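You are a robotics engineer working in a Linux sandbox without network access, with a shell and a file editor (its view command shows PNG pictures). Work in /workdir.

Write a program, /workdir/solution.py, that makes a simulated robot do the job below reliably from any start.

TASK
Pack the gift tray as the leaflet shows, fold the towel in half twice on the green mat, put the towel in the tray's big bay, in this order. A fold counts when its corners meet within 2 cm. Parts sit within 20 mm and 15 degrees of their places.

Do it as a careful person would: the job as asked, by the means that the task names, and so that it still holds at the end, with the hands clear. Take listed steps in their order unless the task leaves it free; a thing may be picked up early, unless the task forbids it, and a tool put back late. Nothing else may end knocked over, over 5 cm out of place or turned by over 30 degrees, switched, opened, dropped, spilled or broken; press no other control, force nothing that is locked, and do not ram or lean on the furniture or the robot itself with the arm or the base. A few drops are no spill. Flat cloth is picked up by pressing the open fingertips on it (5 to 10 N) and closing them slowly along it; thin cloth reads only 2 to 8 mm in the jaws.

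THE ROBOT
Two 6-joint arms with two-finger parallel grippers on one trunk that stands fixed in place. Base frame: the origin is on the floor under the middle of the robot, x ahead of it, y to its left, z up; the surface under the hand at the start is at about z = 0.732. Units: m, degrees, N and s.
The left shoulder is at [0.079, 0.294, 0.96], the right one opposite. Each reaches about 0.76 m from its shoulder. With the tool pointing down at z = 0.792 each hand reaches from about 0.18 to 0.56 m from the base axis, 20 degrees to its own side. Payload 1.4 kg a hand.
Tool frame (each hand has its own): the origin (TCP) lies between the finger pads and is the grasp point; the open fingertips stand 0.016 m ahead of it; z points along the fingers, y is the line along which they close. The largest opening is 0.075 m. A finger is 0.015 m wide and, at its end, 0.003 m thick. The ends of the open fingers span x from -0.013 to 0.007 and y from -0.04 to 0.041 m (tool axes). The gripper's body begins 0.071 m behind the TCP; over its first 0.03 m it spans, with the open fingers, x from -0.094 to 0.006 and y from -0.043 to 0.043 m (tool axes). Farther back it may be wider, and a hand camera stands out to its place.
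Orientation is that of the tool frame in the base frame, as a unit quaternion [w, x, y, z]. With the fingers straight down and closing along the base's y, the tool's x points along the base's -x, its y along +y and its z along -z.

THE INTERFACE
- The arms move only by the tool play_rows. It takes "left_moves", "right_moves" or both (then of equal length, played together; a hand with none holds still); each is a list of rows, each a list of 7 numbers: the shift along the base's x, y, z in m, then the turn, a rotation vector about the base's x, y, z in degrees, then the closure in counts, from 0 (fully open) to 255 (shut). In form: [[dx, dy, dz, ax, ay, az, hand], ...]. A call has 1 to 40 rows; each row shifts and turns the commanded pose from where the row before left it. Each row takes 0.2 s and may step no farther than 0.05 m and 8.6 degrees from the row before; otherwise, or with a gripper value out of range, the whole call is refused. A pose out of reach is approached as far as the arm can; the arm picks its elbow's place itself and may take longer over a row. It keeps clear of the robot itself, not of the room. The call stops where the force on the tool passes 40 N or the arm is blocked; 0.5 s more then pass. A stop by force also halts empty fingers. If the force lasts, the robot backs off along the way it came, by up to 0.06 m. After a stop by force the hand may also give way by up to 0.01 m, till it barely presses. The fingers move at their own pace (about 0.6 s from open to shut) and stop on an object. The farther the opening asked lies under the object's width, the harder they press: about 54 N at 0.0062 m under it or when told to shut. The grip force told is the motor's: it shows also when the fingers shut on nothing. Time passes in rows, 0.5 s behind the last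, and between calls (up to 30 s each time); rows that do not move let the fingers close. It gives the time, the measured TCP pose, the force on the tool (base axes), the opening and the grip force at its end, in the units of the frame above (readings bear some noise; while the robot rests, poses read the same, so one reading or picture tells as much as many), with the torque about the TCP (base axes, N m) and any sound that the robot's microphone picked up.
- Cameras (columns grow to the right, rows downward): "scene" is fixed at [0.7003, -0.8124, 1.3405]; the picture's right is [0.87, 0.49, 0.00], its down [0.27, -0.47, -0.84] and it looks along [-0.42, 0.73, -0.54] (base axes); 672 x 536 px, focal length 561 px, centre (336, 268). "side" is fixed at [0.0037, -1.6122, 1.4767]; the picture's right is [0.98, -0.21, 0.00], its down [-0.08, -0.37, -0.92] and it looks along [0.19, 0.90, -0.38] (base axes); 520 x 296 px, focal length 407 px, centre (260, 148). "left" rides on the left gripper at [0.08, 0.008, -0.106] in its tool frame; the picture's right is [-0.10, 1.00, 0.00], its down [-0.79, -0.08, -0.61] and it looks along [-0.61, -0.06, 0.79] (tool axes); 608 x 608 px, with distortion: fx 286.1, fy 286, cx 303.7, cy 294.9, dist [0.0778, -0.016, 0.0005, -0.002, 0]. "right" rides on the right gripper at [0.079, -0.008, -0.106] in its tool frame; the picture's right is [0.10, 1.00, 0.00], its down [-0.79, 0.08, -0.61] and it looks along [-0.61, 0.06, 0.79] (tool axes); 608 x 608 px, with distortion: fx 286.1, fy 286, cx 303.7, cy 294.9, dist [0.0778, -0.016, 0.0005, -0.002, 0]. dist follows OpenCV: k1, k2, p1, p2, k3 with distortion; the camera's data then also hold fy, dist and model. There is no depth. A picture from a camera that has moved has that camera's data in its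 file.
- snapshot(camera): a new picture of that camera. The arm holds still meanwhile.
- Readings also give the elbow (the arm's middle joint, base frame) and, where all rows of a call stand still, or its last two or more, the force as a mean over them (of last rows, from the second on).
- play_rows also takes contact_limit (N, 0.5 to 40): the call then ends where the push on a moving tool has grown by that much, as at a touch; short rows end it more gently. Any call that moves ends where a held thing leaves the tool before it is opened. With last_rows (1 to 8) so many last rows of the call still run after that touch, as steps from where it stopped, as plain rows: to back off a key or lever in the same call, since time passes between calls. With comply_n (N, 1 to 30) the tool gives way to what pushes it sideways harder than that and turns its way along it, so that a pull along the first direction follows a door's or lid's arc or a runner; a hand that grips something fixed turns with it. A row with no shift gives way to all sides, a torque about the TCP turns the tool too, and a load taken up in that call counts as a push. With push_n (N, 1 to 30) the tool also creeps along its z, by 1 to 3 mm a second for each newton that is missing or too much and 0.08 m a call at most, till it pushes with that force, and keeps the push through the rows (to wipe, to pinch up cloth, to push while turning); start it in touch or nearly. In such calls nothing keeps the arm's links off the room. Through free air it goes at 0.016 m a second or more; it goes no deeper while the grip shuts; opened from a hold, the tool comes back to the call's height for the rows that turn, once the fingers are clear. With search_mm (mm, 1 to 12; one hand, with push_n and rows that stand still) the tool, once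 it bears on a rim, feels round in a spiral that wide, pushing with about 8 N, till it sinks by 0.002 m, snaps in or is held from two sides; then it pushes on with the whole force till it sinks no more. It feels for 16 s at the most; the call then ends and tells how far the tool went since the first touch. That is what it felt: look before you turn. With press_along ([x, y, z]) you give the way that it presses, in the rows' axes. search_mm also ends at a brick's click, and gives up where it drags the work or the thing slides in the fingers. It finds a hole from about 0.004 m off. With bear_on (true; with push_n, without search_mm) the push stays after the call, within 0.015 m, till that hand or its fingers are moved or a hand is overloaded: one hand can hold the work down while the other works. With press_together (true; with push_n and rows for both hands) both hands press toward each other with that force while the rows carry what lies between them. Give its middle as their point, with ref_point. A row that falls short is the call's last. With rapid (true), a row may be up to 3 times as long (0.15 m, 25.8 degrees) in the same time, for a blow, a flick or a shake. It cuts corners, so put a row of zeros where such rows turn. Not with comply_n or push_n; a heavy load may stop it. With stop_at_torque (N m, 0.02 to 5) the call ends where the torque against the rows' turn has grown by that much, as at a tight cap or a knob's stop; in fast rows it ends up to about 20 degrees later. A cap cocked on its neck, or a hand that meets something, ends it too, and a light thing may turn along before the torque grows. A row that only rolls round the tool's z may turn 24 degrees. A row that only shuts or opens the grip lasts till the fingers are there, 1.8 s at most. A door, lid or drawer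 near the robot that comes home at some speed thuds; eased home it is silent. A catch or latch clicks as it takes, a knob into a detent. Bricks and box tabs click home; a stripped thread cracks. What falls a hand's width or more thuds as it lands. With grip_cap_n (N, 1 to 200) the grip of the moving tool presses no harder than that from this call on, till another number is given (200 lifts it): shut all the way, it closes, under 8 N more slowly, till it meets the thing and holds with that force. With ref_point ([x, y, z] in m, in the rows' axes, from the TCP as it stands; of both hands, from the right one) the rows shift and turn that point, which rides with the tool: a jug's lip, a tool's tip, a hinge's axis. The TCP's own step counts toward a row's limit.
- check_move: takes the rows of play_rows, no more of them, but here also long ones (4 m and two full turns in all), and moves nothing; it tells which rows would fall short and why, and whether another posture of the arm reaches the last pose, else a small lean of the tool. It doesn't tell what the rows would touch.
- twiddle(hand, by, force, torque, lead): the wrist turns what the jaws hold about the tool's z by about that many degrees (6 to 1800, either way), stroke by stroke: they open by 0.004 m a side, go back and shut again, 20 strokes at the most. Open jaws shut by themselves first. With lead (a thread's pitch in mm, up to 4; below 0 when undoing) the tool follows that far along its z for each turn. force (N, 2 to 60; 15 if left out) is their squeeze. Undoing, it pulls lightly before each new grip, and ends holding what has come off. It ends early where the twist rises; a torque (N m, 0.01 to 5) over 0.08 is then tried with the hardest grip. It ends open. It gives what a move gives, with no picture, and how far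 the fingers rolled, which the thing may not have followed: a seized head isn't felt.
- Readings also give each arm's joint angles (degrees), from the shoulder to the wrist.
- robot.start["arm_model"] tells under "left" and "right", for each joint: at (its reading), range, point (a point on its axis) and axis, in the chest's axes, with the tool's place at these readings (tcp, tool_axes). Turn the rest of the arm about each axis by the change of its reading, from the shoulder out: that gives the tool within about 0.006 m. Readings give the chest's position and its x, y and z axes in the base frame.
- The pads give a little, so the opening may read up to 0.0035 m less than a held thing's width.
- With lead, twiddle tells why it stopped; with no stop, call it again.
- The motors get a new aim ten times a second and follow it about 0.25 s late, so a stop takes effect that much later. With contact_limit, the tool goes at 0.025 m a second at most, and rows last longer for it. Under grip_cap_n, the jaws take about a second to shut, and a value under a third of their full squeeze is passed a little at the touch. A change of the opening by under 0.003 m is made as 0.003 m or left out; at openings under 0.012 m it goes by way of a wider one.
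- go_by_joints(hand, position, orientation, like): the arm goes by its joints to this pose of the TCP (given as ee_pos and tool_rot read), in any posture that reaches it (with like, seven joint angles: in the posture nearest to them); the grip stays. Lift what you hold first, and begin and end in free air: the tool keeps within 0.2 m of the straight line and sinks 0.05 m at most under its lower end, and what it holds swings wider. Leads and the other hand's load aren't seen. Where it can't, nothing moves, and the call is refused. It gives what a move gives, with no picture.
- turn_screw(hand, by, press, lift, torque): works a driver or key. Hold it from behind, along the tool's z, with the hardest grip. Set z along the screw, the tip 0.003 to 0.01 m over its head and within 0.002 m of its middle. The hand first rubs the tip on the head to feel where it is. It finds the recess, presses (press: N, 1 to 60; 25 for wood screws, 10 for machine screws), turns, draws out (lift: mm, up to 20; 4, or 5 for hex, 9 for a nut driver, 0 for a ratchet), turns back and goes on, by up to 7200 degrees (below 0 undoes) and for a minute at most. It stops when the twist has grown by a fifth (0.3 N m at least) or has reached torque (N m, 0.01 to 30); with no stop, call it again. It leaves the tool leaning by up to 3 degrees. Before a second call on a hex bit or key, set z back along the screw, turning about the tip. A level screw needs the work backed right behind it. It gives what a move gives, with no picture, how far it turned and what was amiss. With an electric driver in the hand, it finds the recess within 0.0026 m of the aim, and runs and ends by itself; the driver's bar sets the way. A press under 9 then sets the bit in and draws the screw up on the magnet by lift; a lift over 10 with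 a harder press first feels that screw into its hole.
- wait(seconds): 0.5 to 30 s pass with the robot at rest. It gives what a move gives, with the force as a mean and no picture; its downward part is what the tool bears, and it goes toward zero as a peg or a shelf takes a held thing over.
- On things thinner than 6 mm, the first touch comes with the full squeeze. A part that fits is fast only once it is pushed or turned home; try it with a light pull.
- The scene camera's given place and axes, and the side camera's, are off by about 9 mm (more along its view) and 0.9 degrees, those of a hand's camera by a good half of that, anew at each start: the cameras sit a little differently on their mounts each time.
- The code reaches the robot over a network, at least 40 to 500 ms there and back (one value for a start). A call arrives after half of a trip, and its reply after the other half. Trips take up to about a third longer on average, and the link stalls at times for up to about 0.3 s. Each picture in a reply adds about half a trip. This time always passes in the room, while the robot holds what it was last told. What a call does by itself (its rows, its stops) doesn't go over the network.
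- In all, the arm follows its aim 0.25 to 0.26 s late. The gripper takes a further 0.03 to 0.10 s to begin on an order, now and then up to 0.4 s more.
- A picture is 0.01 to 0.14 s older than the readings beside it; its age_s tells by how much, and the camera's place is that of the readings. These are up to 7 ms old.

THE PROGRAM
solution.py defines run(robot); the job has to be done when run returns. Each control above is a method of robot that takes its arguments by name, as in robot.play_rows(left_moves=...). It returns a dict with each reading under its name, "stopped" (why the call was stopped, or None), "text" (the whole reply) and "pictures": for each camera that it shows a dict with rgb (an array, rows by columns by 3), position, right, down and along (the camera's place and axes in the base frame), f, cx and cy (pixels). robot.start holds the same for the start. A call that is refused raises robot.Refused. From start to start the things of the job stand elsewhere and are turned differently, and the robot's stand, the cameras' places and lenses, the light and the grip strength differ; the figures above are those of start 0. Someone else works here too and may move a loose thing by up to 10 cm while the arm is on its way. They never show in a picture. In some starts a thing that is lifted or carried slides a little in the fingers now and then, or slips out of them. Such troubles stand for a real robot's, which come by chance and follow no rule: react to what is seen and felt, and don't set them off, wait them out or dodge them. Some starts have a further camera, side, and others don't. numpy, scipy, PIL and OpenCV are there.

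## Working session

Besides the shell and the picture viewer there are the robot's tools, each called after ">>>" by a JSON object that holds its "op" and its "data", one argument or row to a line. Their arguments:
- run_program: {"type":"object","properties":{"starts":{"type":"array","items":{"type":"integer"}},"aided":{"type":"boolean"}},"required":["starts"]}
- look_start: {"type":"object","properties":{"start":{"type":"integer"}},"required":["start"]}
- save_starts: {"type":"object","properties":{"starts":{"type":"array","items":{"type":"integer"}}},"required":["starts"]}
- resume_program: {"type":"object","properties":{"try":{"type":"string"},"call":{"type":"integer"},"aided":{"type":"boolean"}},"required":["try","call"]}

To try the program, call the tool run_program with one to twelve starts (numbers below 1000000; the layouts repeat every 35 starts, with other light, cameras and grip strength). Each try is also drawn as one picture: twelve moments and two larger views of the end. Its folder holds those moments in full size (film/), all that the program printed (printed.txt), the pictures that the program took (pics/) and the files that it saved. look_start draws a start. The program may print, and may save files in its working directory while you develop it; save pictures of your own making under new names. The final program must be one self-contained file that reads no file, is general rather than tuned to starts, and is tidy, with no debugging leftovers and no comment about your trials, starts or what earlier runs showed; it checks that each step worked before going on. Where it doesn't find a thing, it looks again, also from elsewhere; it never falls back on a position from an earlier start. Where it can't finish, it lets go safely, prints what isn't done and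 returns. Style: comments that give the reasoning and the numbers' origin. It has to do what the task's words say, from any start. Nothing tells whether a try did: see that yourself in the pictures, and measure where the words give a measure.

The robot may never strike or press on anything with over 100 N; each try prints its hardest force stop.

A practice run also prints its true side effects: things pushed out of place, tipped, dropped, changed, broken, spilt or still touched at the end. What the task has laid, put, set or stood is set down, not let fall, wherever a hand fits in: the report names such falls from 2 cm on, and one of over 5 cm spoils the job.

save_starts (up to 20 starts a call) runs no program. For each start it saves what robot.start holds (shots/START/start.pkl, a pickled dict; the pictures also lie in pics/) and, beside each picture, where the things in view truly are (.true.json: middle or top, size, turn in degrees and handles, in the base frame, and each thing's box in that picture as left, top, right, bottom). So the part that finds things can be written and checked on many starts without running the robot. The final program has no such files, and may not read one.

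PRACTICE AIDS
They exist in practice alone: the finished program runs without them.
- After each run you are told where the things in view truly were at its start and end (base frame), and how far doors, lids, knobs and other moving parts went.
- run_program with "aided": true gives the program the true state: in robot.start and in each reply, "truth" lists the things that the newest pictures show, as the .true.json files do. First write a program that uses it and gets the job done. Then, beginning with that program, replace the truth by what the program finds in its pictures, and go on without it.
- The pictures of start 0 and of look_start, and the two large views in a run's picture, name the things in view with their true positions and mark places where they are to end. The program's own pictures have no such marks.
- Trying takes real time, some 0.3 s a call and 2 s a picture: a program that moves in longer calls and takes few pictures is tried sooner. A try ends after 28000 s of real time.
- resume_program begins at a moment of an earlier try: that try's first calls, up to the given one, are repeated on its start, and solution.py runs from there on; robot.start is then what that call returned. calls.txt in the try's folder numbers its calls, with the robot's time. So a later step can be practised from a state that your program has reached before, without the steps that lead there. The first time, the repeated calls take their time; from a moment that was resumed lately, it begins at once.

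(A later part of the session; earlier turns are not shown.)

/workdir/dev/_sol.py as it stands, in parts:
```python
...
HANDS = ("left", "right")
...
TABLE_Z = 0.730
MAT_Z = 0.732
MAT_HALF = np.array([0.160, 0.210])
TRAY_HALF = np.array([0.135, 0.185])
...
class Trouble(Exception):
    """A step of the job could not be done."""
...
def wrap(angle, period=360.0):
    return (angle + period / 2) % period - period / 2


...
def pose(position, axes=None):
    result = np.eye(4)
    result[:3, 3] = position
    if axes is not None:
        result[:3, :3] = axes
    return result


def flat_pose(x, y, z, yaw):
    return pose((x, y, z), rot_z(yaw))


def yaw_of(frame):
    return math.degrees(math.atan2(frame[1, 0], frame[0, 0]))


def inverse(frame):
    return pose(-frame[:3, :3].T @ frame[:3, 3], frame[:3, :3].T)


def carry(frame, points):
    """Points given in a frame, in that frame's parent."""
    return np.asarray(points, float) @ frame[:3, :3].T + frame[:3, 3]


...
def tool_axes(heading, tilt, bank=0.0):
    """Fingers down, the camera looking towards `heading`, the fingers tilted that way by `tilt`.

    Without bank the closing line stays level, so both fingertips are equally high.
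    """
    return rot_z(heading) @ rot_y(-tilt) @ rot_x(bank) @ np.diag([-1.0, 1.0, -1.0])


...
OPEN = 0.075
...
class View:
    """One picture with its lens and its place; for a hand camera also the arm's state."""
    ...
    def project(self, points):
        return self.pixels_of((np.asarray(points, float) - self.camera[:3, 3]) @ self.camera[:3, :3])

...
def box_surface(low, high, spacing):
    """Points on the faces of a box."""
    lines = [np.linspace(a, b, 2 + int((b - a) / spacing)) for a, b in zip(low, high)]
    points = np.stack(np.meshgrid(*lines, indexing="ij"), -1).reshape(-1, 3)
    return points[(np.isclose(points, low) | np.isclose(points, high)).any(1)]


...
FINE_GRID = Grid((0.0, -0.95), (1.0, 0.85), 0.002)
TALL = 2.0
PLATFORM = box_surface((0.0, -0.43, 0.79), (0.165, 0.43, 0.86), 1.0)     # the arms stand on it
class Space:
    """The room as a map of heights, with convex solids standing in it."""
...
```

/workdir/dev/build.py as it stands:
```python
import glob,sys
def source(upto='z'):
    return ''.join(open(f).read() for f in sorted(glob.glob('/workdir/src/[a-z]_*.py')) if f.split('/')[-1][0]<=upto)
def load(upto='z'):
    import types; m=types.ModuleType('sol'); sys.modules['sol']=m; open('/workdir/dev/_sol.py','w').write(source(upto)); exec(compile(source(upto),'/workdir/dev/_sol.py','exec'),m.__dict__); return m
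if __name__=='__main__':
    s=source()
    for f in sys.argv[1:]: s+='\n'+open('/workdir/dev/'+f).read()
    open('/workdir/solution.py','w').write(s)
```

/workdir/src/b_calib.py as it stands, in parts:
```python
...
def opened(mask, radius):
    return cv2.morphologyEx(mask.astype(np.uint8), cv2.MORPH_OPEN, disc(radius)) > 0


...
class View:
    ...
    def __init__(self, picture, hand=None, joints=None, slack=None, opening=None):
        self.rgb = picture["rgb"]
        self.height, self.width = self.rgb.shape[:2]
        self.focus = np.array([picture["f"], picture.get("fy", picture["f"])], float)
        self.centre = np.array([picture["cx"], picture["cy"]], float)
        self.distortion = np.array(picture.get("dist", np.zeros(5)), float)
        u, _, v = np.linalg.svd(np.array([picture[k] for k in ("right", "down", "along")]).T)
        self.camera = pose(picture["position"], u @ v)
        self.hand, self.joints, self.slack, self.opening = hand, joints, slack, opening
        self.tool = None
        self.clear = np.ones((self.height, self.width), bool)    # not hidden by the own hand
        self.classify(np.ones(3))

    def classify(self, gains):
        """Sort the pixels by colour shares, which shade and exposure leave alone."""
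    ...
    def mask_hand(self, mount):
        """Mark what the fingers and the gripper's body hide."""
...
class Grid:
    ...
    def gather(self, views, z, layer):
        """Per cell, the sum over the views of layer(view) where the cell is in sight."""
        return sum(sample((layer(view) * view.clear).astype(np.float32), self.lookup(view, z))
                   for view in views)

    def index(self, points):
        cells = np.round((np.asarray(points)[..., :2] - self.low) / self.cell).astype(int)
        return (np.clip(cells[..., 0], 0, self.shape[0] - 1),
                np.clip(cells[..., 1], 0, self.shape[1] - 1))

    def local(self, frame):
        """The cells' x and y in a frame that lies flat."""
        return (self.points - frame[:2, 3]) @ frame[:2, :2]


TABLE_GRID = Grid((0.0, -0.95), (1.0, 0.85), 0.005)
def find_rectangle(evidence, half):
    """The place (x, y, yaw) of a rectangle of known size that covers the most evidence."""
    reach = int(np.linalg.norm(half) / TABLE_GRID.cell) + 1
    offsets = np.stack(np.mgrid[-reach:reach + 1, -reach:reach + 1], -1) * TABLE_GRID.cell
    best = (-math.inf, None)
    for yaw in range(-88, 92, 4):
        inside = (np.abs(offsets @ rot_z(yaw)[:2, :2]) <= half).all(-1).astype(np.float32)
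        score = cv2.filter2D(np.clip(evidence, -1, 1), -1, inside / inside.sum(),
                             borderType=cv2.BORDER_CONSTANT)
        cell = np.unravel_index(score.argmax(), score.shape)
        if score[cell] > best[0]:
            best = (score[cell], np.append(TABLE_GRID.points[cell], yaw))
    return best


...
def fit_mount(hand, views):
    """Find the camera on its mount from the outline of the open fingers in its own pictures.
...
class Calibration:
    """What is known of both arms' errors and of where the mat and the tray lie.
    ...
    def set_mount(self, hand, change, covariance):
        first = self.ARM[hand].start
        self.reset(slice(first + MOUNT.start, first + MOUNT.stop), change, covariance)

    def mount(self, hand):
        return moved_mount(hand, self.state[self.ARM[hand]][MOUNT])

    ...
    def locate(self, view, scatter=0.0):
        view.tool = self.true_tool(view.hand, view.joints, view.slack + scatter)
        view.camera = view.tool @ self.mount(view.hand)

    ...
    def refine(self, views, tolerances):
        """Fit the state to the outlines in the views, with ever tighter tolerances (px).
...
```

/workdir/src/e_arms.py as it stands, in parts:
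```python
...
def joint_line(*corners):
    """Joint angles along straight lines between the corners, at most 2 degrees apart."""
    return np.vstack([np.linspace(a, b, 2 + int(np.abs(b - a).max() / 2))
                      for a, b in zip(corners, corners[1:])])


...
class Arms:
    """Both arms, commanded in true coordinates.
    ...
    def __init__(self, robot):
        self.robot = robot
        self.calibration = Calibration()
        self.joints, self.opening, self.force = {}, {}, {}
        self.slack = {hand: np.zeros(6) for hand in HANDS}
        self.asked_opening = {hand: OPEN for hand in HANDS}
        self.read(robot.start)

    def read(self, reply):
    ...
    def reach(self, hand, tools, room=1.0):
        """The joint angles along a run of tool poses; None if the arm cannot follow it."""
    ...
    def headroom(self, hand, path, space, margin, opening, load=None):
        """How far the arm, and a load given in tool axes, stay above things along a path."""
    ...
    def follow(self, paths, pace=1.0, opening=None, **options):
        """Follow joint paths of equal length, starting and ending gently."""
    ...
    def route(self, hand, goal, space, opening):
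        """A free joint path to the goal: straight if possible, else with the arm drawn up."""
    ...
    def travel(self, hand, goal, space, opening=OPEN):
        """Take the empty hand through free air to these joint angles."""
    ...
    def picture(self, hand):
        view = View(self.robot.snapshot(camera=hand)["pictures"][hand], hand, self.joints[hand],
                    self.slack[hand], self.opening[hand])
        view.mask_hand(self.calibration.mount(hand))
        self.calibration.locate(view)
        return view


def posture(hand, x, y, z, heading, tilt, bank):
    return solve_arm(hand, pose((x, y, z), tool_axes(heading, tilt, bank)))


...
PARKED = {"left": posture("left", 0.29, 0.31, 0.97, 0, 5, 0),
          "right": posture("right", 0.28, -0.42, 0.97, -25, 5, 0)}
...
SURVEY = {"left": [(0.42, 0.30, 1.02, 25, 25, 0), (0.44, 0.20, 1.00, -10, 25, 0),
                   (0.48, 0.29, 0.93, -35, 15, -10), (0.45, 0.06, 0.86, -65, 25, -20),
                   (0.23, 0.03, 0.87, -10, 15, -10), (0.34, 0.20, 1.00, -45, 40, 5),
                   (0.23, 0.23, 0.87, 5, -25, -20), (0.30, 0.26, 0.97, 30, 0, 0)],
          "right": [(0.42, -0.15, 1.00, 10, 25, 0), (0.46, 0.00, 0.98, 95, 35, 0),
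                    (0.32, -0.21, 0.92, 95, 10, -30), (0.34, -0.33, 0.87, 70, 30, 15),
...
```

```bash
cd /workdir; cat > src/f_survey.py <<'E'


# ---------------------------------------------------------------------------------------------
# Getting to know the workplace
# ---------------------------------------------------------------------------------------------

MAT_COLOUR = np.array([77.0, 111.0, 88.0])     # the mat in white light: every camera's reference
COARSE_TO_FINE = (30, 30, 20, 15, 10, 6, 4, 3, 2, 1.5, 1, 1, 1)
LEAFLET_SLOPE = 2.5      # rise over run; the leaflet leans back further than that


def look_around(arms, places):
    views = []
    for hand in HANDS:
        for place in places[hand]:
            if arms.follow({hand: joint_line(arms.joints[hand], posture(hand, *place))}):
                raise Trouble(f"the {hand} arm was stopped while looking around")
            views.append(arms.picture(hand))
        arms.follow({hand: joint_line(arms.joints[hand], PARKED[hand])})
    return views


def calibrate(arms, views):
    """Calibrate from scratch on these views; tells whether mat and tray were found and fit."""
    calibration = arms.calibration = Calibration()
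    for hand in HANDS:
        own = [view for view in views if view.hand == hand]
        green = np.vstack([view.colours[opened(view.green & view.clear, 2)] for view in own])
        if len(green) < 2000:
            return False
        arms.gains[hand] = arms.gains[hand] * MAT_COLOUR / np.median(green, axis=0)
        calibration.set_mount(hand, *fit_mount(hand, own))
        for view in own:
            arms.prepare(view)
    mat = find_rectangle(TABLE_GRID.gather(views, MAT_Z, lambda v: 1.0 * v.green - v.table), MAT_HALF)
    tray = find_rectangle(TABLE_GRID.gather(views, 0.75, lambda v: 1.0 * v.wood - v.table - v.green),
                          TRAY_HALF)
    calibration.state[Calibration.MAT] = mat * (1e3, 1e3, 1)
    calibration.state[Calibration.TRAY] = tray * (1e3, 1e3, 1)
    return all(len(misses) > 200 and np.median(misses) < 0.8
               for misses in calibration.refine(views, COARSE_TO_FINE))


def map_ground(views, calibration):
    """Heights of the table and of what stands tall around the work: the wall and the leaflet."""
    def low_things(view):
        # What is printed on the leaflet does not touch the bare table in the picture.
        labels = ndimage.label(opened(view.table | view.green | view.blue | view.wood, 2))[0]
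        return np.isin(labels, labels[opened(view.table | view.green, 6)]) & (labels > 0)

    layers = {id(view): low_things(view) for view in views}

    def seen_free(z):
        return TABLE_GRID.gather(views, z, lambda view: layers[id(view)]) > 0.5

    free = seen_free(TABLE_Z) | (np.abs(TABLE_GRID.local(calibration.mat)) < MAT_HALF).all(-1)
    free = ~opened(~free, 8)      # gaps under 8 cm across are the parts, mapped by their models
    labels = ndimage.label(free)[0]
    free = labels == labels[TABLE_GRID.index(calibration.mat[:3, 3])]
    xs = TABLE_GRID.points[..., 0]
    last_free = np.maximum.accumulate(np.where(free, xs, -np.inf), axis=0)
    heights = TABLE_Z + LEAFLET_SLOPE * np.where(last_free > -np.inf, xs - last_free, 0)
    heights[:, ~free.any(0)] = TALL
    for z in (0.78, 0.83):
        heights = np.where(seen_free(z), np.minimum(heights, z), heights)
    return np.minimum(heights, TALL)[TABLE_GRID.index(FINE_GRID.points)]


def survey(arms):
    """Look around, calibrate and map the ground. Returns the views and the ground's heights."""
    arms.follow({"right": joint_line(arms.joints["right"], PARKED["right"])})
    arms.follow({"left": joint_line(arms.joints["left"], PARKED["left"])})
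    views = look_around(arms, SURVEY)
    if not calibrate(arms, views):
        # Look again, from a little higher and with the hands turned.
        views = look_around(arms, {hand: [(x, y, z + 0.02, heading - 10, tilt, bank)
                                          for x, y, z, heading, tilt, bank in SURVEY[hand]]
                                   for hand in HANDS})
        if not calibrate(arms, views):
            raise Trouble("the mat and the tray were not found")
    return views, map_ground(views, arms.calibration)
E
python3 - <<'E'
import re
p='/workdir/src/b_calib.py'; s=open(p).read()
s=s.replace("    return best\n","    return best[1]\n")
open(p,'w').write(s)
p='/workdir/src/e_arms.py'; s=open(p).read()
s=s.replace("""                    self.slack[hand], self.opening[hand])
        view.mask_hand(self.calibration.mount(hand))
        self.calibration.locate(view)
        return view
""","""                    self.slack[hand], self.opening[hand])
        return self.prepare(view)

    def prepare(self, view):
        view.classify(self.gains[view.hand])
        view.mask_hand(self.calibration.mount(view.hand))
        self.calibration.locate(view)
        return view
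""")
s=s.replace("        self.read(robot.start)\n","        self.gains = {hand: np.ones(3) for hand in HANDS}      # each camera's white balance\n        self.read(robot.start)\n")
open(p,'w').write(s)
p='/workdir/src/b_calib.py'; s=open(p).read()
s=s.replace("        self.classify(np.ones(3))\n","")
open(p,'w').write(s)
E
cat > dev/aid.py <<'E'
# ---- development harness (never part of the final program)
import pickle, time, traceback
np.set_printoptions(linewidth=220,suppress=True,precision=4)
def out(*a):
    with open('out.txt','a') as f: print(*a,file=f)
class Tap:
    """logs calls and keeps pictures"""
    def __init__(s,robot):
        s.robot=robot; s.start=robot.start; s.Refused=robot.Refused; s.log=[]; s.last=robot.start; s.T={}; s.n=0; s.t0=time.time(); s.note(robot.start)
    def note(s,r):
        T=r.get('truth') or []; T=T['things'] if isinstance(T,dict) else T
        for t in T: s.T[t['name']]=t
        return T
    def play_rows(s,**k):
        t=time.time(); r=s.robot.play_rows(**k); s.last=r; s.n+=1
        hs=[h for h in HANDS if h+'_moves' in k]
        out('#%d t%.1f (%.0f+%.1f)'%(s.n,r['t'],t-s.t0,time.time()-t),len(k[hs[0]+'_moves']),{a:b for a,b in k.items() if 'moves' not in a} or '',*[x for h in hs for x in (h[0],r[h+'_ee_pos'],np.delete(r[h+'_joint angles'],2).round().astype(int),'F',r[h+'_contact_force'],'w',r[h+'_gripper_width'],r[h+'_grasp_force'])],r['stopped'] or '', [l for l in r['text'].split('\n') if 'sound' in l.lower() or 'heard' in l.lower()] or '')
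        return r
    def snapshot(s,camera):
        t=time.time(); r=s.robot.snapshot(camera=camera); s.n+=1; T=s.note(r)
        s.log.append(dict(n=s.n,cam=camera,pic=dict(r['pictures'][camera]),truth=T,read={k:v for k,v in s.last.items() if k not in('pictures','truth','text')}))
        out('#%d snap'%s.n,camera,'idx',len(s.log)-1,'(%.1f)'%(time.time()-t))
        return r
    def save(s,**extra):
        pickle.dump(dict(log=s.log,T=s.T,**extra),open('log.pkl','wb'))
_pic=Arms.picture
def _picture(self,hand):
    v=_pic(self,hand); self.robot.log[-1].update(joints=v.joints,slack=v.slack,opening=v.opening,view=None); return v
Arms.picture=_picture
def gauge(arms,T):
    m=T['green mat']; return arms.calibration.mat@inverse(flat_pose(*m['top'][:2],MAT_Z,wrap(m['yaw']+90,180)))
NAMES=['blue left-foot slide','blue right-foot slide','soap bar','nail brush','bubble bath']
def run(robot):
    tap=Tap(robot); arms=Arms(tap)
    try: experiment(tap,arms)
    except Exception: out(traceback.format_exc()); print(traceback.format_exc()[-1200:])
    tap.save(state=arms.calibration.state,cov=arms.calibration.covariance,gains=arms.gains)
E
cat > dev/e3.py <<'E'
def experiment(tap,arms):
    views,ground=survey(arms); C=arms.calibration
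    out(C.state.round(1)); G=gauge(arms,tap.T); out('gauge',G[:3,3],yaw_of(G))
    cv2.imwrite('ground.png',np.clip((ground-.72)*800,0,255).astype(np.uint8)[::-1,::-1])
    sol=[PLATFORM]
    for n in NAMES:
        t=tap.T[n]; s=np.array(t['size']); sol.append(carry(G@flat_pose(*t['centre'],t['yaw']),box_surface(-s/2,s/2,1)))
    space=Space(ground,sol); rng=np.random.default_rng(1)
    for n in NAMES:
        c=carry(G,tap.T[n]['centre']); b=math.degrees(math.atan2(c[1]-.3,c[0]-.06)); k=0
        for hd,el in ((0,5),(0,55),(70,55),(-70,55),(100,25),(-100,25)):
          for _ in range(60):
            d=rng.uniform(.17,.24) if 'slide' not in n else rng.uniform(.2,.28)
            R=tool_axes(b+hd+rng.uniform(-20,20),el-15+rng.uniform(-12,12)); ray=R@[-math.sin(.26),0,math.cos(.26)]
            tool=pose(c-ray*d-R@[.08,0,-.106],R); q=arms.reach('left',[tool],5)
            if q is None or arms.headroom('left',q,space,.015,OPEN)<.015 or arms.route('left',q[0],space,OPEN) is None: continue
            arms.travel('left',q[0],space); v=arms.picture('left'); tap.log[-1]['part']=n; C.refine([v],(3,2,1,1)); break
    arms.travel('left',PARKED['left'],space)
E
python3 dev/build.py aid.py e3.py; python3 -c "
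import json;d=json.load(open('shots/0/pics/000_left.true.json'));print(json.dumps(d)[:2500])"
```

```text
{"time_s": 0.0, "things": [{"name": "blue left-foot slide", "centre": [0.274, 0.331, 0.761], "size": [0.075, 0.189, 0.062], "yaw": 97.0, "tilt": 0, "foot_top_z": [0.73, 0.792], "box": [421, -24, 551, 167]}, {"name": "blue right-foot slide", "centre": [0.293, 0.206, 0.761], "size": [0.075, 0.189, 0.062], "yaw": -92.0, "tilt": 0, "foot_top_z": [0.73, 0.792], "box": [271, -19, 360, 203]}, {"name": "soap bar", "centre": [0.548, 0.342, 0.743], "size": [0.06, 0.042, 0.026], "yaw": 80.0, "tilt": 0, "foot_top_z": [0.73, 0.756], "box": [409, 282, 458, 316]}, {"name": "nail brush", "centre": [0.415, 0.308, 0.743], "size": [0.06, 0.034, 0.026], "yaw": -90.0, "tilt": 0, "foot_top_z": [0.73, 0.756], "box": [386, 191, 448, 231]}, {"name": "bubble bath", "centre": [0.653, 0.123, 0.766], "size": [0.032, 0.032, 0.073], "yaw": -3.0, "tilt": 0, "foot_top_z": [0.73, 0.803], "box": [273, 346, 294, 393]}, {"name": "towel", "centre": [0.345, -0.064, 0.735], "corners": [[0.22, -0.267, 0.735], [0.482, -0.251, 0.736], [0.464, 0.131, 0.735], [0.202, 0.115, 0.735]], "top_z": 0.737, "own_corners": [[0.22, -0.267, 0.735], [0.482, -0.251, 0.736], [0.464, 0.131, 0.735], [0.202, 0.115, 0.735]], "lies_open": 1.0, "box": [-21, -29, 269, 298]}, {"name": "green mat", "top": [0.345, -0.065, 0.732], "size": [0.42, 0.32], "yaw": -90.0}, {"name": "tray's big bay", "top": [0.345, -0.4, 0.735], "size": [0.176, 0.256], "yaw": -90.0}, {"name": "leaflet", "centre": [0.66, -0.153, 0.863], "size": [0.42, 0.193, 0.265], "yaw": -82.0, "tilt": 0, "foot_top_z": [0.73, 0.995], "box": [-22, 315, 262, 599]}, {"name": "gift tray", "centre": [0.345, -0.49, 0.748], "size": [0.37, 0.27, 0.036], "yaw": -90.0, "tilt": 0, "foot_top_z":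 [0.73, 0.766]}]}
```

>>> {"op": "run_program", "data": {
  "starts": [0,24,21],
  "aided": true
}}

```text
start 0: the program ran to its end; ended at 138 s after 77 calls; force stops 0; side effects: none; picture: runs/007_start0/film.png
truly, at the start (base frame, m): blue left-foot slide middle [0.274, 0.331, 0.761], turned 97.0 degrees; blue right-foot slide middle [0.293, 0.206, 0.761], turned -92.0 degrees; soap bar middle [0.548, 0.342, 0.743], turned 80.0 degrees; nail brush middle [0.415, 0.308, 0.743], turned -90.0 degrees; bubble bath middle [0.653, 0.123, 0.766], turned -3.0 degrees; towel middle [0.345, -0.064, 0.735], its own corners [[0.22, -0.267, 0.735], [0.482, -0.251, 0.736], [0.464, 0.131, 0.735], [0.202, 0.115, 0.735]], 100% lying open; green mat top [0.345, -0.065, 0.732], turned -90.0 degrees; tray's big bay top [0.345, -0.4, 0.735], turned -90.0 degrees; leaflet middle [0.66, -0.153, 0.863], turned -82.0 degrees; gift tray middle [0.345, -0.49, 0.748], turned -90.0 degrees
truly, at the end (base frame, m): blue left-foot slide middle [0.274, 0.331, 0.761], turned 97.0 degrees; blue right-foot slide middle [0.293, 0.206, 0.761], turned -92.0 degrees; soap bar middle [0.548, 0.342, 0.743], turned 80.0 degrees; nail brush middle [0.415, 0.308, 0.743], turned -90.0 degrees; bubble bath middle [0.653, 0.123, 0.766], turned -3.0 degrees; towel middle [0.345, -0.064, 0.735], its own corners [[0.22, -0.267, 0.735], [0.482, -0.251, 0.736], [0.464, 0.131, 0.735], [0.202, 0.115, 0.735]], 100% lying open; green mat top [0.345, -0.065, 0.732], turned -90.0 degrees; tray's big bay top [0.345, -0.4, 0.735], turned -90.0 degrees; gift tray middle [0.345, -0.49, 0.748], turned -90.0 degrees; small grey right-foot slide middle [0.405, -0.767, 0.761],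 turned 93.0 degrees

start 24: the program ran to its end; ended at 124 s after 67 calls; force stops 0; side effects: none; picture: runs/007_start24/film.png
truly, at the start (base frame, m): blue left-foot slide middle [0.633, 0.441, 0.761], turned -68.0 degrees; blue right-foot slide middle [0.33, 0.44, 0.761], turned -90.0 degrees; soap bar middle [0.685, 0.592, 0.743], turned -115.0 degrees; nail brush middle [0.538, 0.55, 0.743], turned 170.0 degrees; bubble bath middle [0.323, 0.541, 0.766], turned -175.0 degrees; towel middle [0.395, 0.136, 0.735], its own corners [[0.27, -0.067, 0.735], [0.532, -0.051, 0.736], [0.514, 0.331, 0.735], [0.252, 0.315, 0.735]], 100% lying open; green mat top [0.395, 0.135, 0.732], turned -90.0 degrees; tray's big bay top [0.395, -0.2, 0.735], turned -90.0 degrees; gift tray middle [0.395, -0.29, 0.748], turned -90.0 degrees
truly, at the end (base frame, m): blue left-foot slide middle [0.633, 0.441, 0.761], turned -68.0 degrees; blue right-foot slide middle [0.33, 0.44, 0.761], turned -90.0 degrees; soap bar middle [0.685, 0.592, 0.743], turned -115.0 degrees; nail brush middle [0.538, 0.55, 0.743], turned 170.0 degrees; bubble bath middle [0.323, 0.541, 0.766], turned -175.0 degrees; towel middle [0.395, 0.136, 0.735], its own corners [[0.27, -0.067, 0.735], [0.532, -0.051, 0.736], [0.514, 0.331, 0.735], [0.252, 0.315, 0.735]], 100% lying open; green mat top [0.395, 0.135, 0.732], turned -90.0 degrees; tray's big bay top [0.395, -0.2, 0.735], turned -90.0 degrees; gift tray middle [0.395, -0.29, 0.748], turned -90.0 degrees; small grey right-foot slide middle [0.455, -0.567, 0.761], turned 93.0 degrees; yellow tie head middle [0.339, -0.701, 0.737], turned -101.0 degrees; small yellow left-foot slide middle [0.452, -0.756, 0.762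], turned 90.0 degrees

start 21: the program ran to its end; ended at 113 s after 65 calls; force stops 0; side effects: none; picture: runs/007_start21/film.png
truly, at the start (base frame, m): blue left-foot slide middle [0.415, 0.349, 0.761], turned 88.0 degrees; blue right-foot slide middle [0.435, 0.25, 0.761], turned -92.0 degrees; soap bar middle [0.756, 0.206, 0.743], turned -59.0 degrees; nail brush middle [0.648, 0.307, 0.743], turned 73.0 degrees; bubble bath middle [0.357, 0.434, 0.766], turned 175.0 degrees; towel middle [0.495, -0.014, 0.735], its own corners [[0.37, -0.217, 0.735], [0.632, -0.201, 0.736], [0.614, 0.181, 0.735], [0.352, 0.165, 0.735]], 100% lying open; green mat top [0.495, -0.015, 0.732], turned -90.0 degrees; tray's big bay top [0.495, -0.35, 0.735], turned -90.0 degrees; gift tray middle [0.495, -0.44, 0.748], turned -90.0 degrees
truly, at the end (base frame, m): blue left-foot slide middle [0.415, 0.349, 0.761], turned 88.0 degrees; blue right-foot slide middle [0.435, 0.25, 0.761], turned -92.0 degrees; soap bar middle [0.756, 0.206, 0.743], turned -59.0 degrees; nail brush middle [0.648, 0.307, 0.743], turned 73.0 degrees; bubble bath middle [0.357, 0.434, 0.766], turned 175.0 degrees; towel middle [0.495, -0.014, 0.735], its own corners [[0.37, -0.217, 0.735], [0.632, -0.201, 0.736], [0.614, 0.181, 0.735], [0.352, 0.165, 0.735]], 100% lying open; green mat top [0.495, -0.015, 0.732], turned -90.0 degrees; tray's big bay top [0.495, -0.35, 0.735], turned -90.0 degrees; gift tray middle [0.495, -0.44, 0.748], turned -90.0 degrees
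```

```bash
cd /workdir; for s in 0 24 21; do grep -v '^#' runs/007_start$s/out.txt; tail -2 runs/007_start$s/out.txt; done; head -12 runs/007_start0/out.txt; python3 - <<'E'
import cv2,numpy as np
cv2.imwrite('pics/m.png',np.vstack([cv2.imread(f'runs/007_start{s}/ground.png') for s in (0,24,21)]))
E
```

```text
[   0.5    0.7   -0.1   -2.6   -0.1   -0.7    0.     0.     0.     0.4    0.5    0.    -0.4   -0.9   -0.1   -6.8    0.2   -0.2   -0.2    0.5   -0.1   -4.3    2.8   -0.3   -0.1    0.3   -0.3    2.2    1.8   -0.5    0.
    0.     0.1    0.4    0.6    0.1    0.2   -1.1   -0.     6.8    0.1   -5.3    0.2    0.3   -0.3   -3.8   -3.9   -4.2  344.3  -70.    -0.5  340.5 -495.8   -0.5]
gauge [-0.0001 -0.0017  0.    ] -0.5408625360850857
#76 snap left idx 35 (1.2)
#77 t137.5 (142+2.3) 14  l [0.2924, 0.3119, 0.9674] [ -3  -4 110  68  90  -3] F [2.2, -0.1, 1.2] w 0.075 0.1  
[   0.1    0.7   -0.1   -1.4    0.5    0.7    0.     0.     0.     0.4    0.7   -0.1    0.1   -1.2   -0.    -1.5   -1.1   -1.7    0.3    0.     0.2    7.6    5.    -5.4    0.     0.5   -0.2   -1.7   -0.3   -4.7    0.
    0.     0.1    0.3    0.8   -0.1    0.    -0.8    0.     0.3    1.2   -0.6    0.3   -0.4   -0.5    1.7   -0.9   -5.5  400.1  134.7   -0.1  399.6 -291.4   -0.2]
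gauge [0.0049 0.0004 0.    ] -0.10061117184320886
#66 snap left idx 30 (1.7)
#67 t123.9 (129+2.4) 12  l [0.2916, 0.3106, 0.9686] [ -2  -4 110  68  90  -2] F [-5.1, -0.7, -3.6] w 0.075 0.0  
[  -0.2    1.6   -0.1    0.3    0.2   -0.1    0.     0.     0.1    0.4    0.8    0.    -0.1   -1.7    0.     3.9    1.3    0.7    0.    -0.3    0.    -0.4   -0.5   -1.1    0.2    0.5   -0.    -2.5   -0.1    0.7    0.
    0.     0.1    0.4    0.7    0.2    0.1   -1.     0.    -4.3   -1.3   -0.3   -0.1    0.2    0.2   -8.8   -3.4    2.5  498.2  -12.6    0.2  500.2 -438.2    0.1]
gauge [0.0032 0.0005 0.    ] 0.21053137846793507
#64 snap left idx 29 (1.4)
#65 t113.0 (117+2.7) 19  l [0.2911, 0.3102, 0.9703] [ -2  -4 110  69  90  -1] F [1.8, 0.1, 0.2] w 0.075 0.1  
#1 t2.4 (0+1.5) 9  r [0.2816, -0.42, 0.9706] [-28   1 105  69  90  -3] F [5.0, -1.3, 2.9] w 0.075 0.1  
#2 t4.2 (1+1.3) 6  l [0.29, 0.3084, 0.969] [ -2  -4 110  69  90  -2] F [4.4, -0.2, 2.7] w 0.075 0.1  
#3 t6.2 (3+1.2) 7  l [0.4171, 0.3006, 1.0205] [  2   7  88  62 101  25] F [-2.4, 0.7, -2.3] w 0.075 0.0  
#4 snap left idx 0 (1.5)
#5 t8.3 (5+1.6) 7  l [0.4418, 0.2034, 1.0011] [15 13 86 55 92  5] F [-2.8, 1.3, -0.7] w 0.075 0.1  
#6 snap left idx 1 (1.3)
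#7 t10.4 (8+1.5) 7  l [0.479, 0.2886, 0.9312] [ -2  36  67  70  73 -37] F [-3.1, -0.1, -1.4] w 0.075 0.1  
#8 snap left idx 2 (1.4)
#9 t13.0 (11+1.5) 9  l [0.4511, 0.0596, 0.8591] [ 24  49  64  62  59 -44] F [-5.1, 2.8, -1.4] w 0.075 0.1  
#10 snap left idx 3 (1.9)
#11 t16.0 (15+1.7) 11  l [0.2317, 0.0285, 0.869] [ 54   7 123  32  92  42] F [1.7, -1.1, -0.1] w 0.075 0.0  
#12 snap left idx 4 (1.3)
```

View /workdir/pics/m.png

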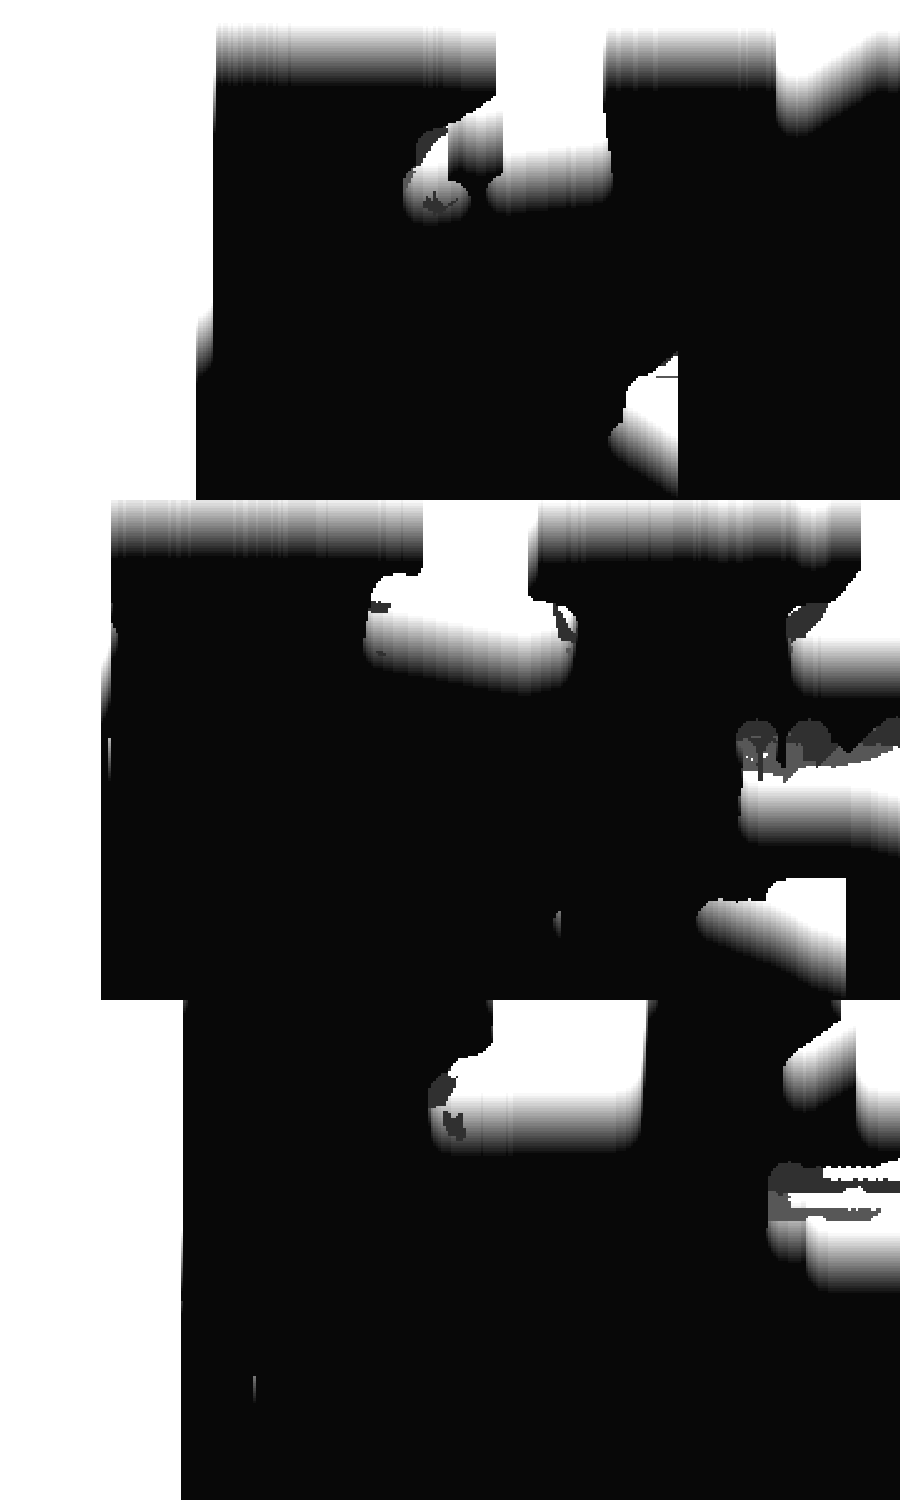

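```bash
cd /workdir/dev; cat > ld.py <<'E'
import os; os.environ['OMP_NUM_THREADS']='1'
import build,pickle,time; build.load('y'); from sol import *
np.set_printoptions(linewidth=220,suppress=True,precision=4)
class FakeRobot:
    def __init__(s,start): s.start=start
def load(run):
    d=pickle.load(open(f'/workdir/runs/{run}/log.pkl','rb')); arms=Arms(FakeRobot(d['log'][0]['read']))
    arms.calibration.state=d['state']; arms.calibration.covariance=d['cov']; arms.gains=d['gains']; V=[]
    for e in d['log']:
        if e['cam'] in HANDS: v=arms.prepare(View(e['pic'],e['cam'],e['joints'],e['slack'],e['opening']))
        else: v=View(e['pic']); v.classify(np.ones(3))
        v.e=e; V.append(v)
    m=d['T'].get('green mat'); G=arms.calibration.mat@inverse(flat_pose(*m['top'][:2],MAT_Z,wrap(m['yaw']+90,180))) if m else None
    return arms,V,d,G
NAMES=['blue left-foot slide','blue right-foot slide','soap bar','nail brush','bubble bath']
def crop(v,c,size,out=300,img=None):
    u=v.project(np.array([c]))[0]; z=((c-v.camera[:3,3])@v.camera[:3,2]); k=out/(size*286/z*(1+.5*np.sum(((u-v.centre)/286)**2)))
    M=np.array([[k,0,out/2-k*u[0]],[0,k,out/2-k*u[1]]]); return cv2.warpAffine(v.rgb if img is None else img,M,(out,out),flags=cv2.INTER_CUBIC),M
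def sheet(ims,cols,name='m'):
    ims=list(ims); ims+=[np.zeros_like(ims[0])]*(-len(ims)%cols)
    cv2.imwrite(f'/workdir/pics/{name}.png',np.vstack([np.hstack(ims[i:i+cols]) for i in range(0,len(ims),cols)])[:,:,::-1])
E
python3 - <<'E'
from ld import *
ims=[]
for r in ('007_start0','007_start24','007_start21'):
    arms,V,d,G=load(r)
    for v in V:
        if 'slide' in v.e.get('part',''): ims.append(crop(v,carry(G,d['T'][v.e['part']]['centre']),.23,330)[0])
print(len(ims)); sheet(ims,6)
E
```

```text
31
```

View /workdir/pics/m.png

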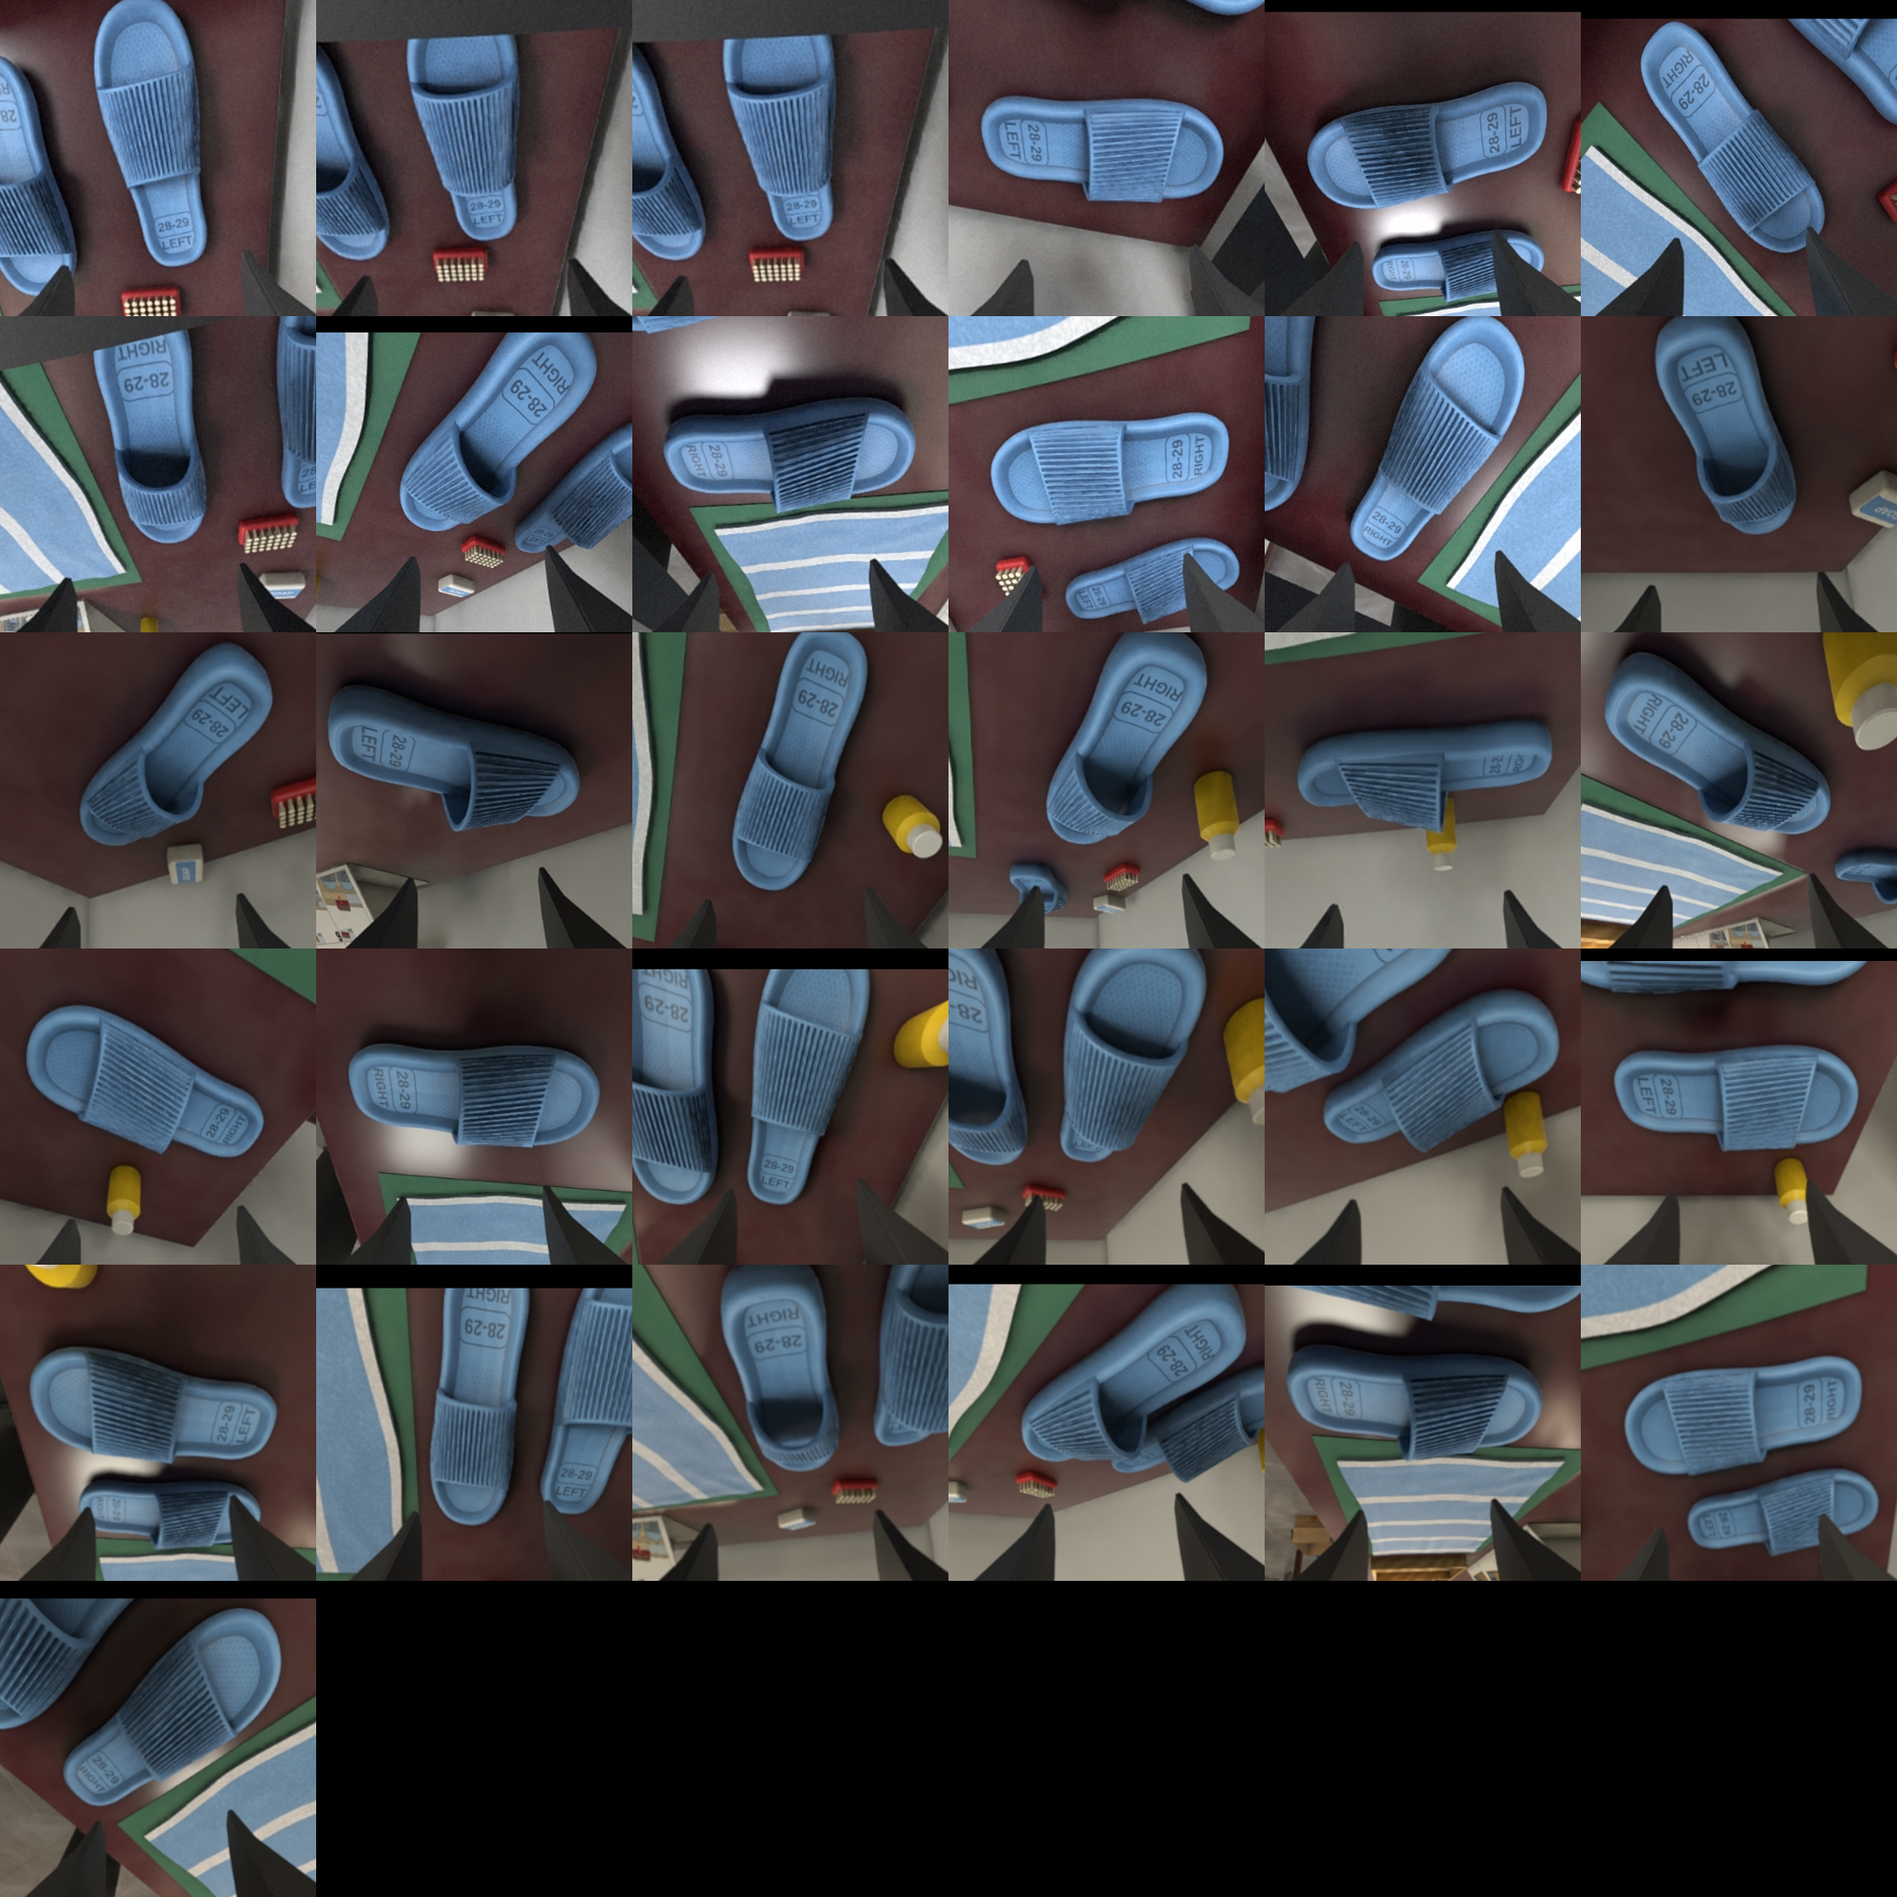

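```bash
cd /workdir/dev; python3 - <<'E'
from ld import *
ims=[]
for n in NAMES[2:]:
  for r in ('007_start0','007_start24','007_start21'):
    arms,V,d,G=load(r)
    for v in V:
        if v.e.get('part','')==n: ims.append(crop(v,carry(G,d['T'][n]['centre']),.1,260)[0])
print(len(ims)); sheet(ims,7)
E
```

```text
21
```

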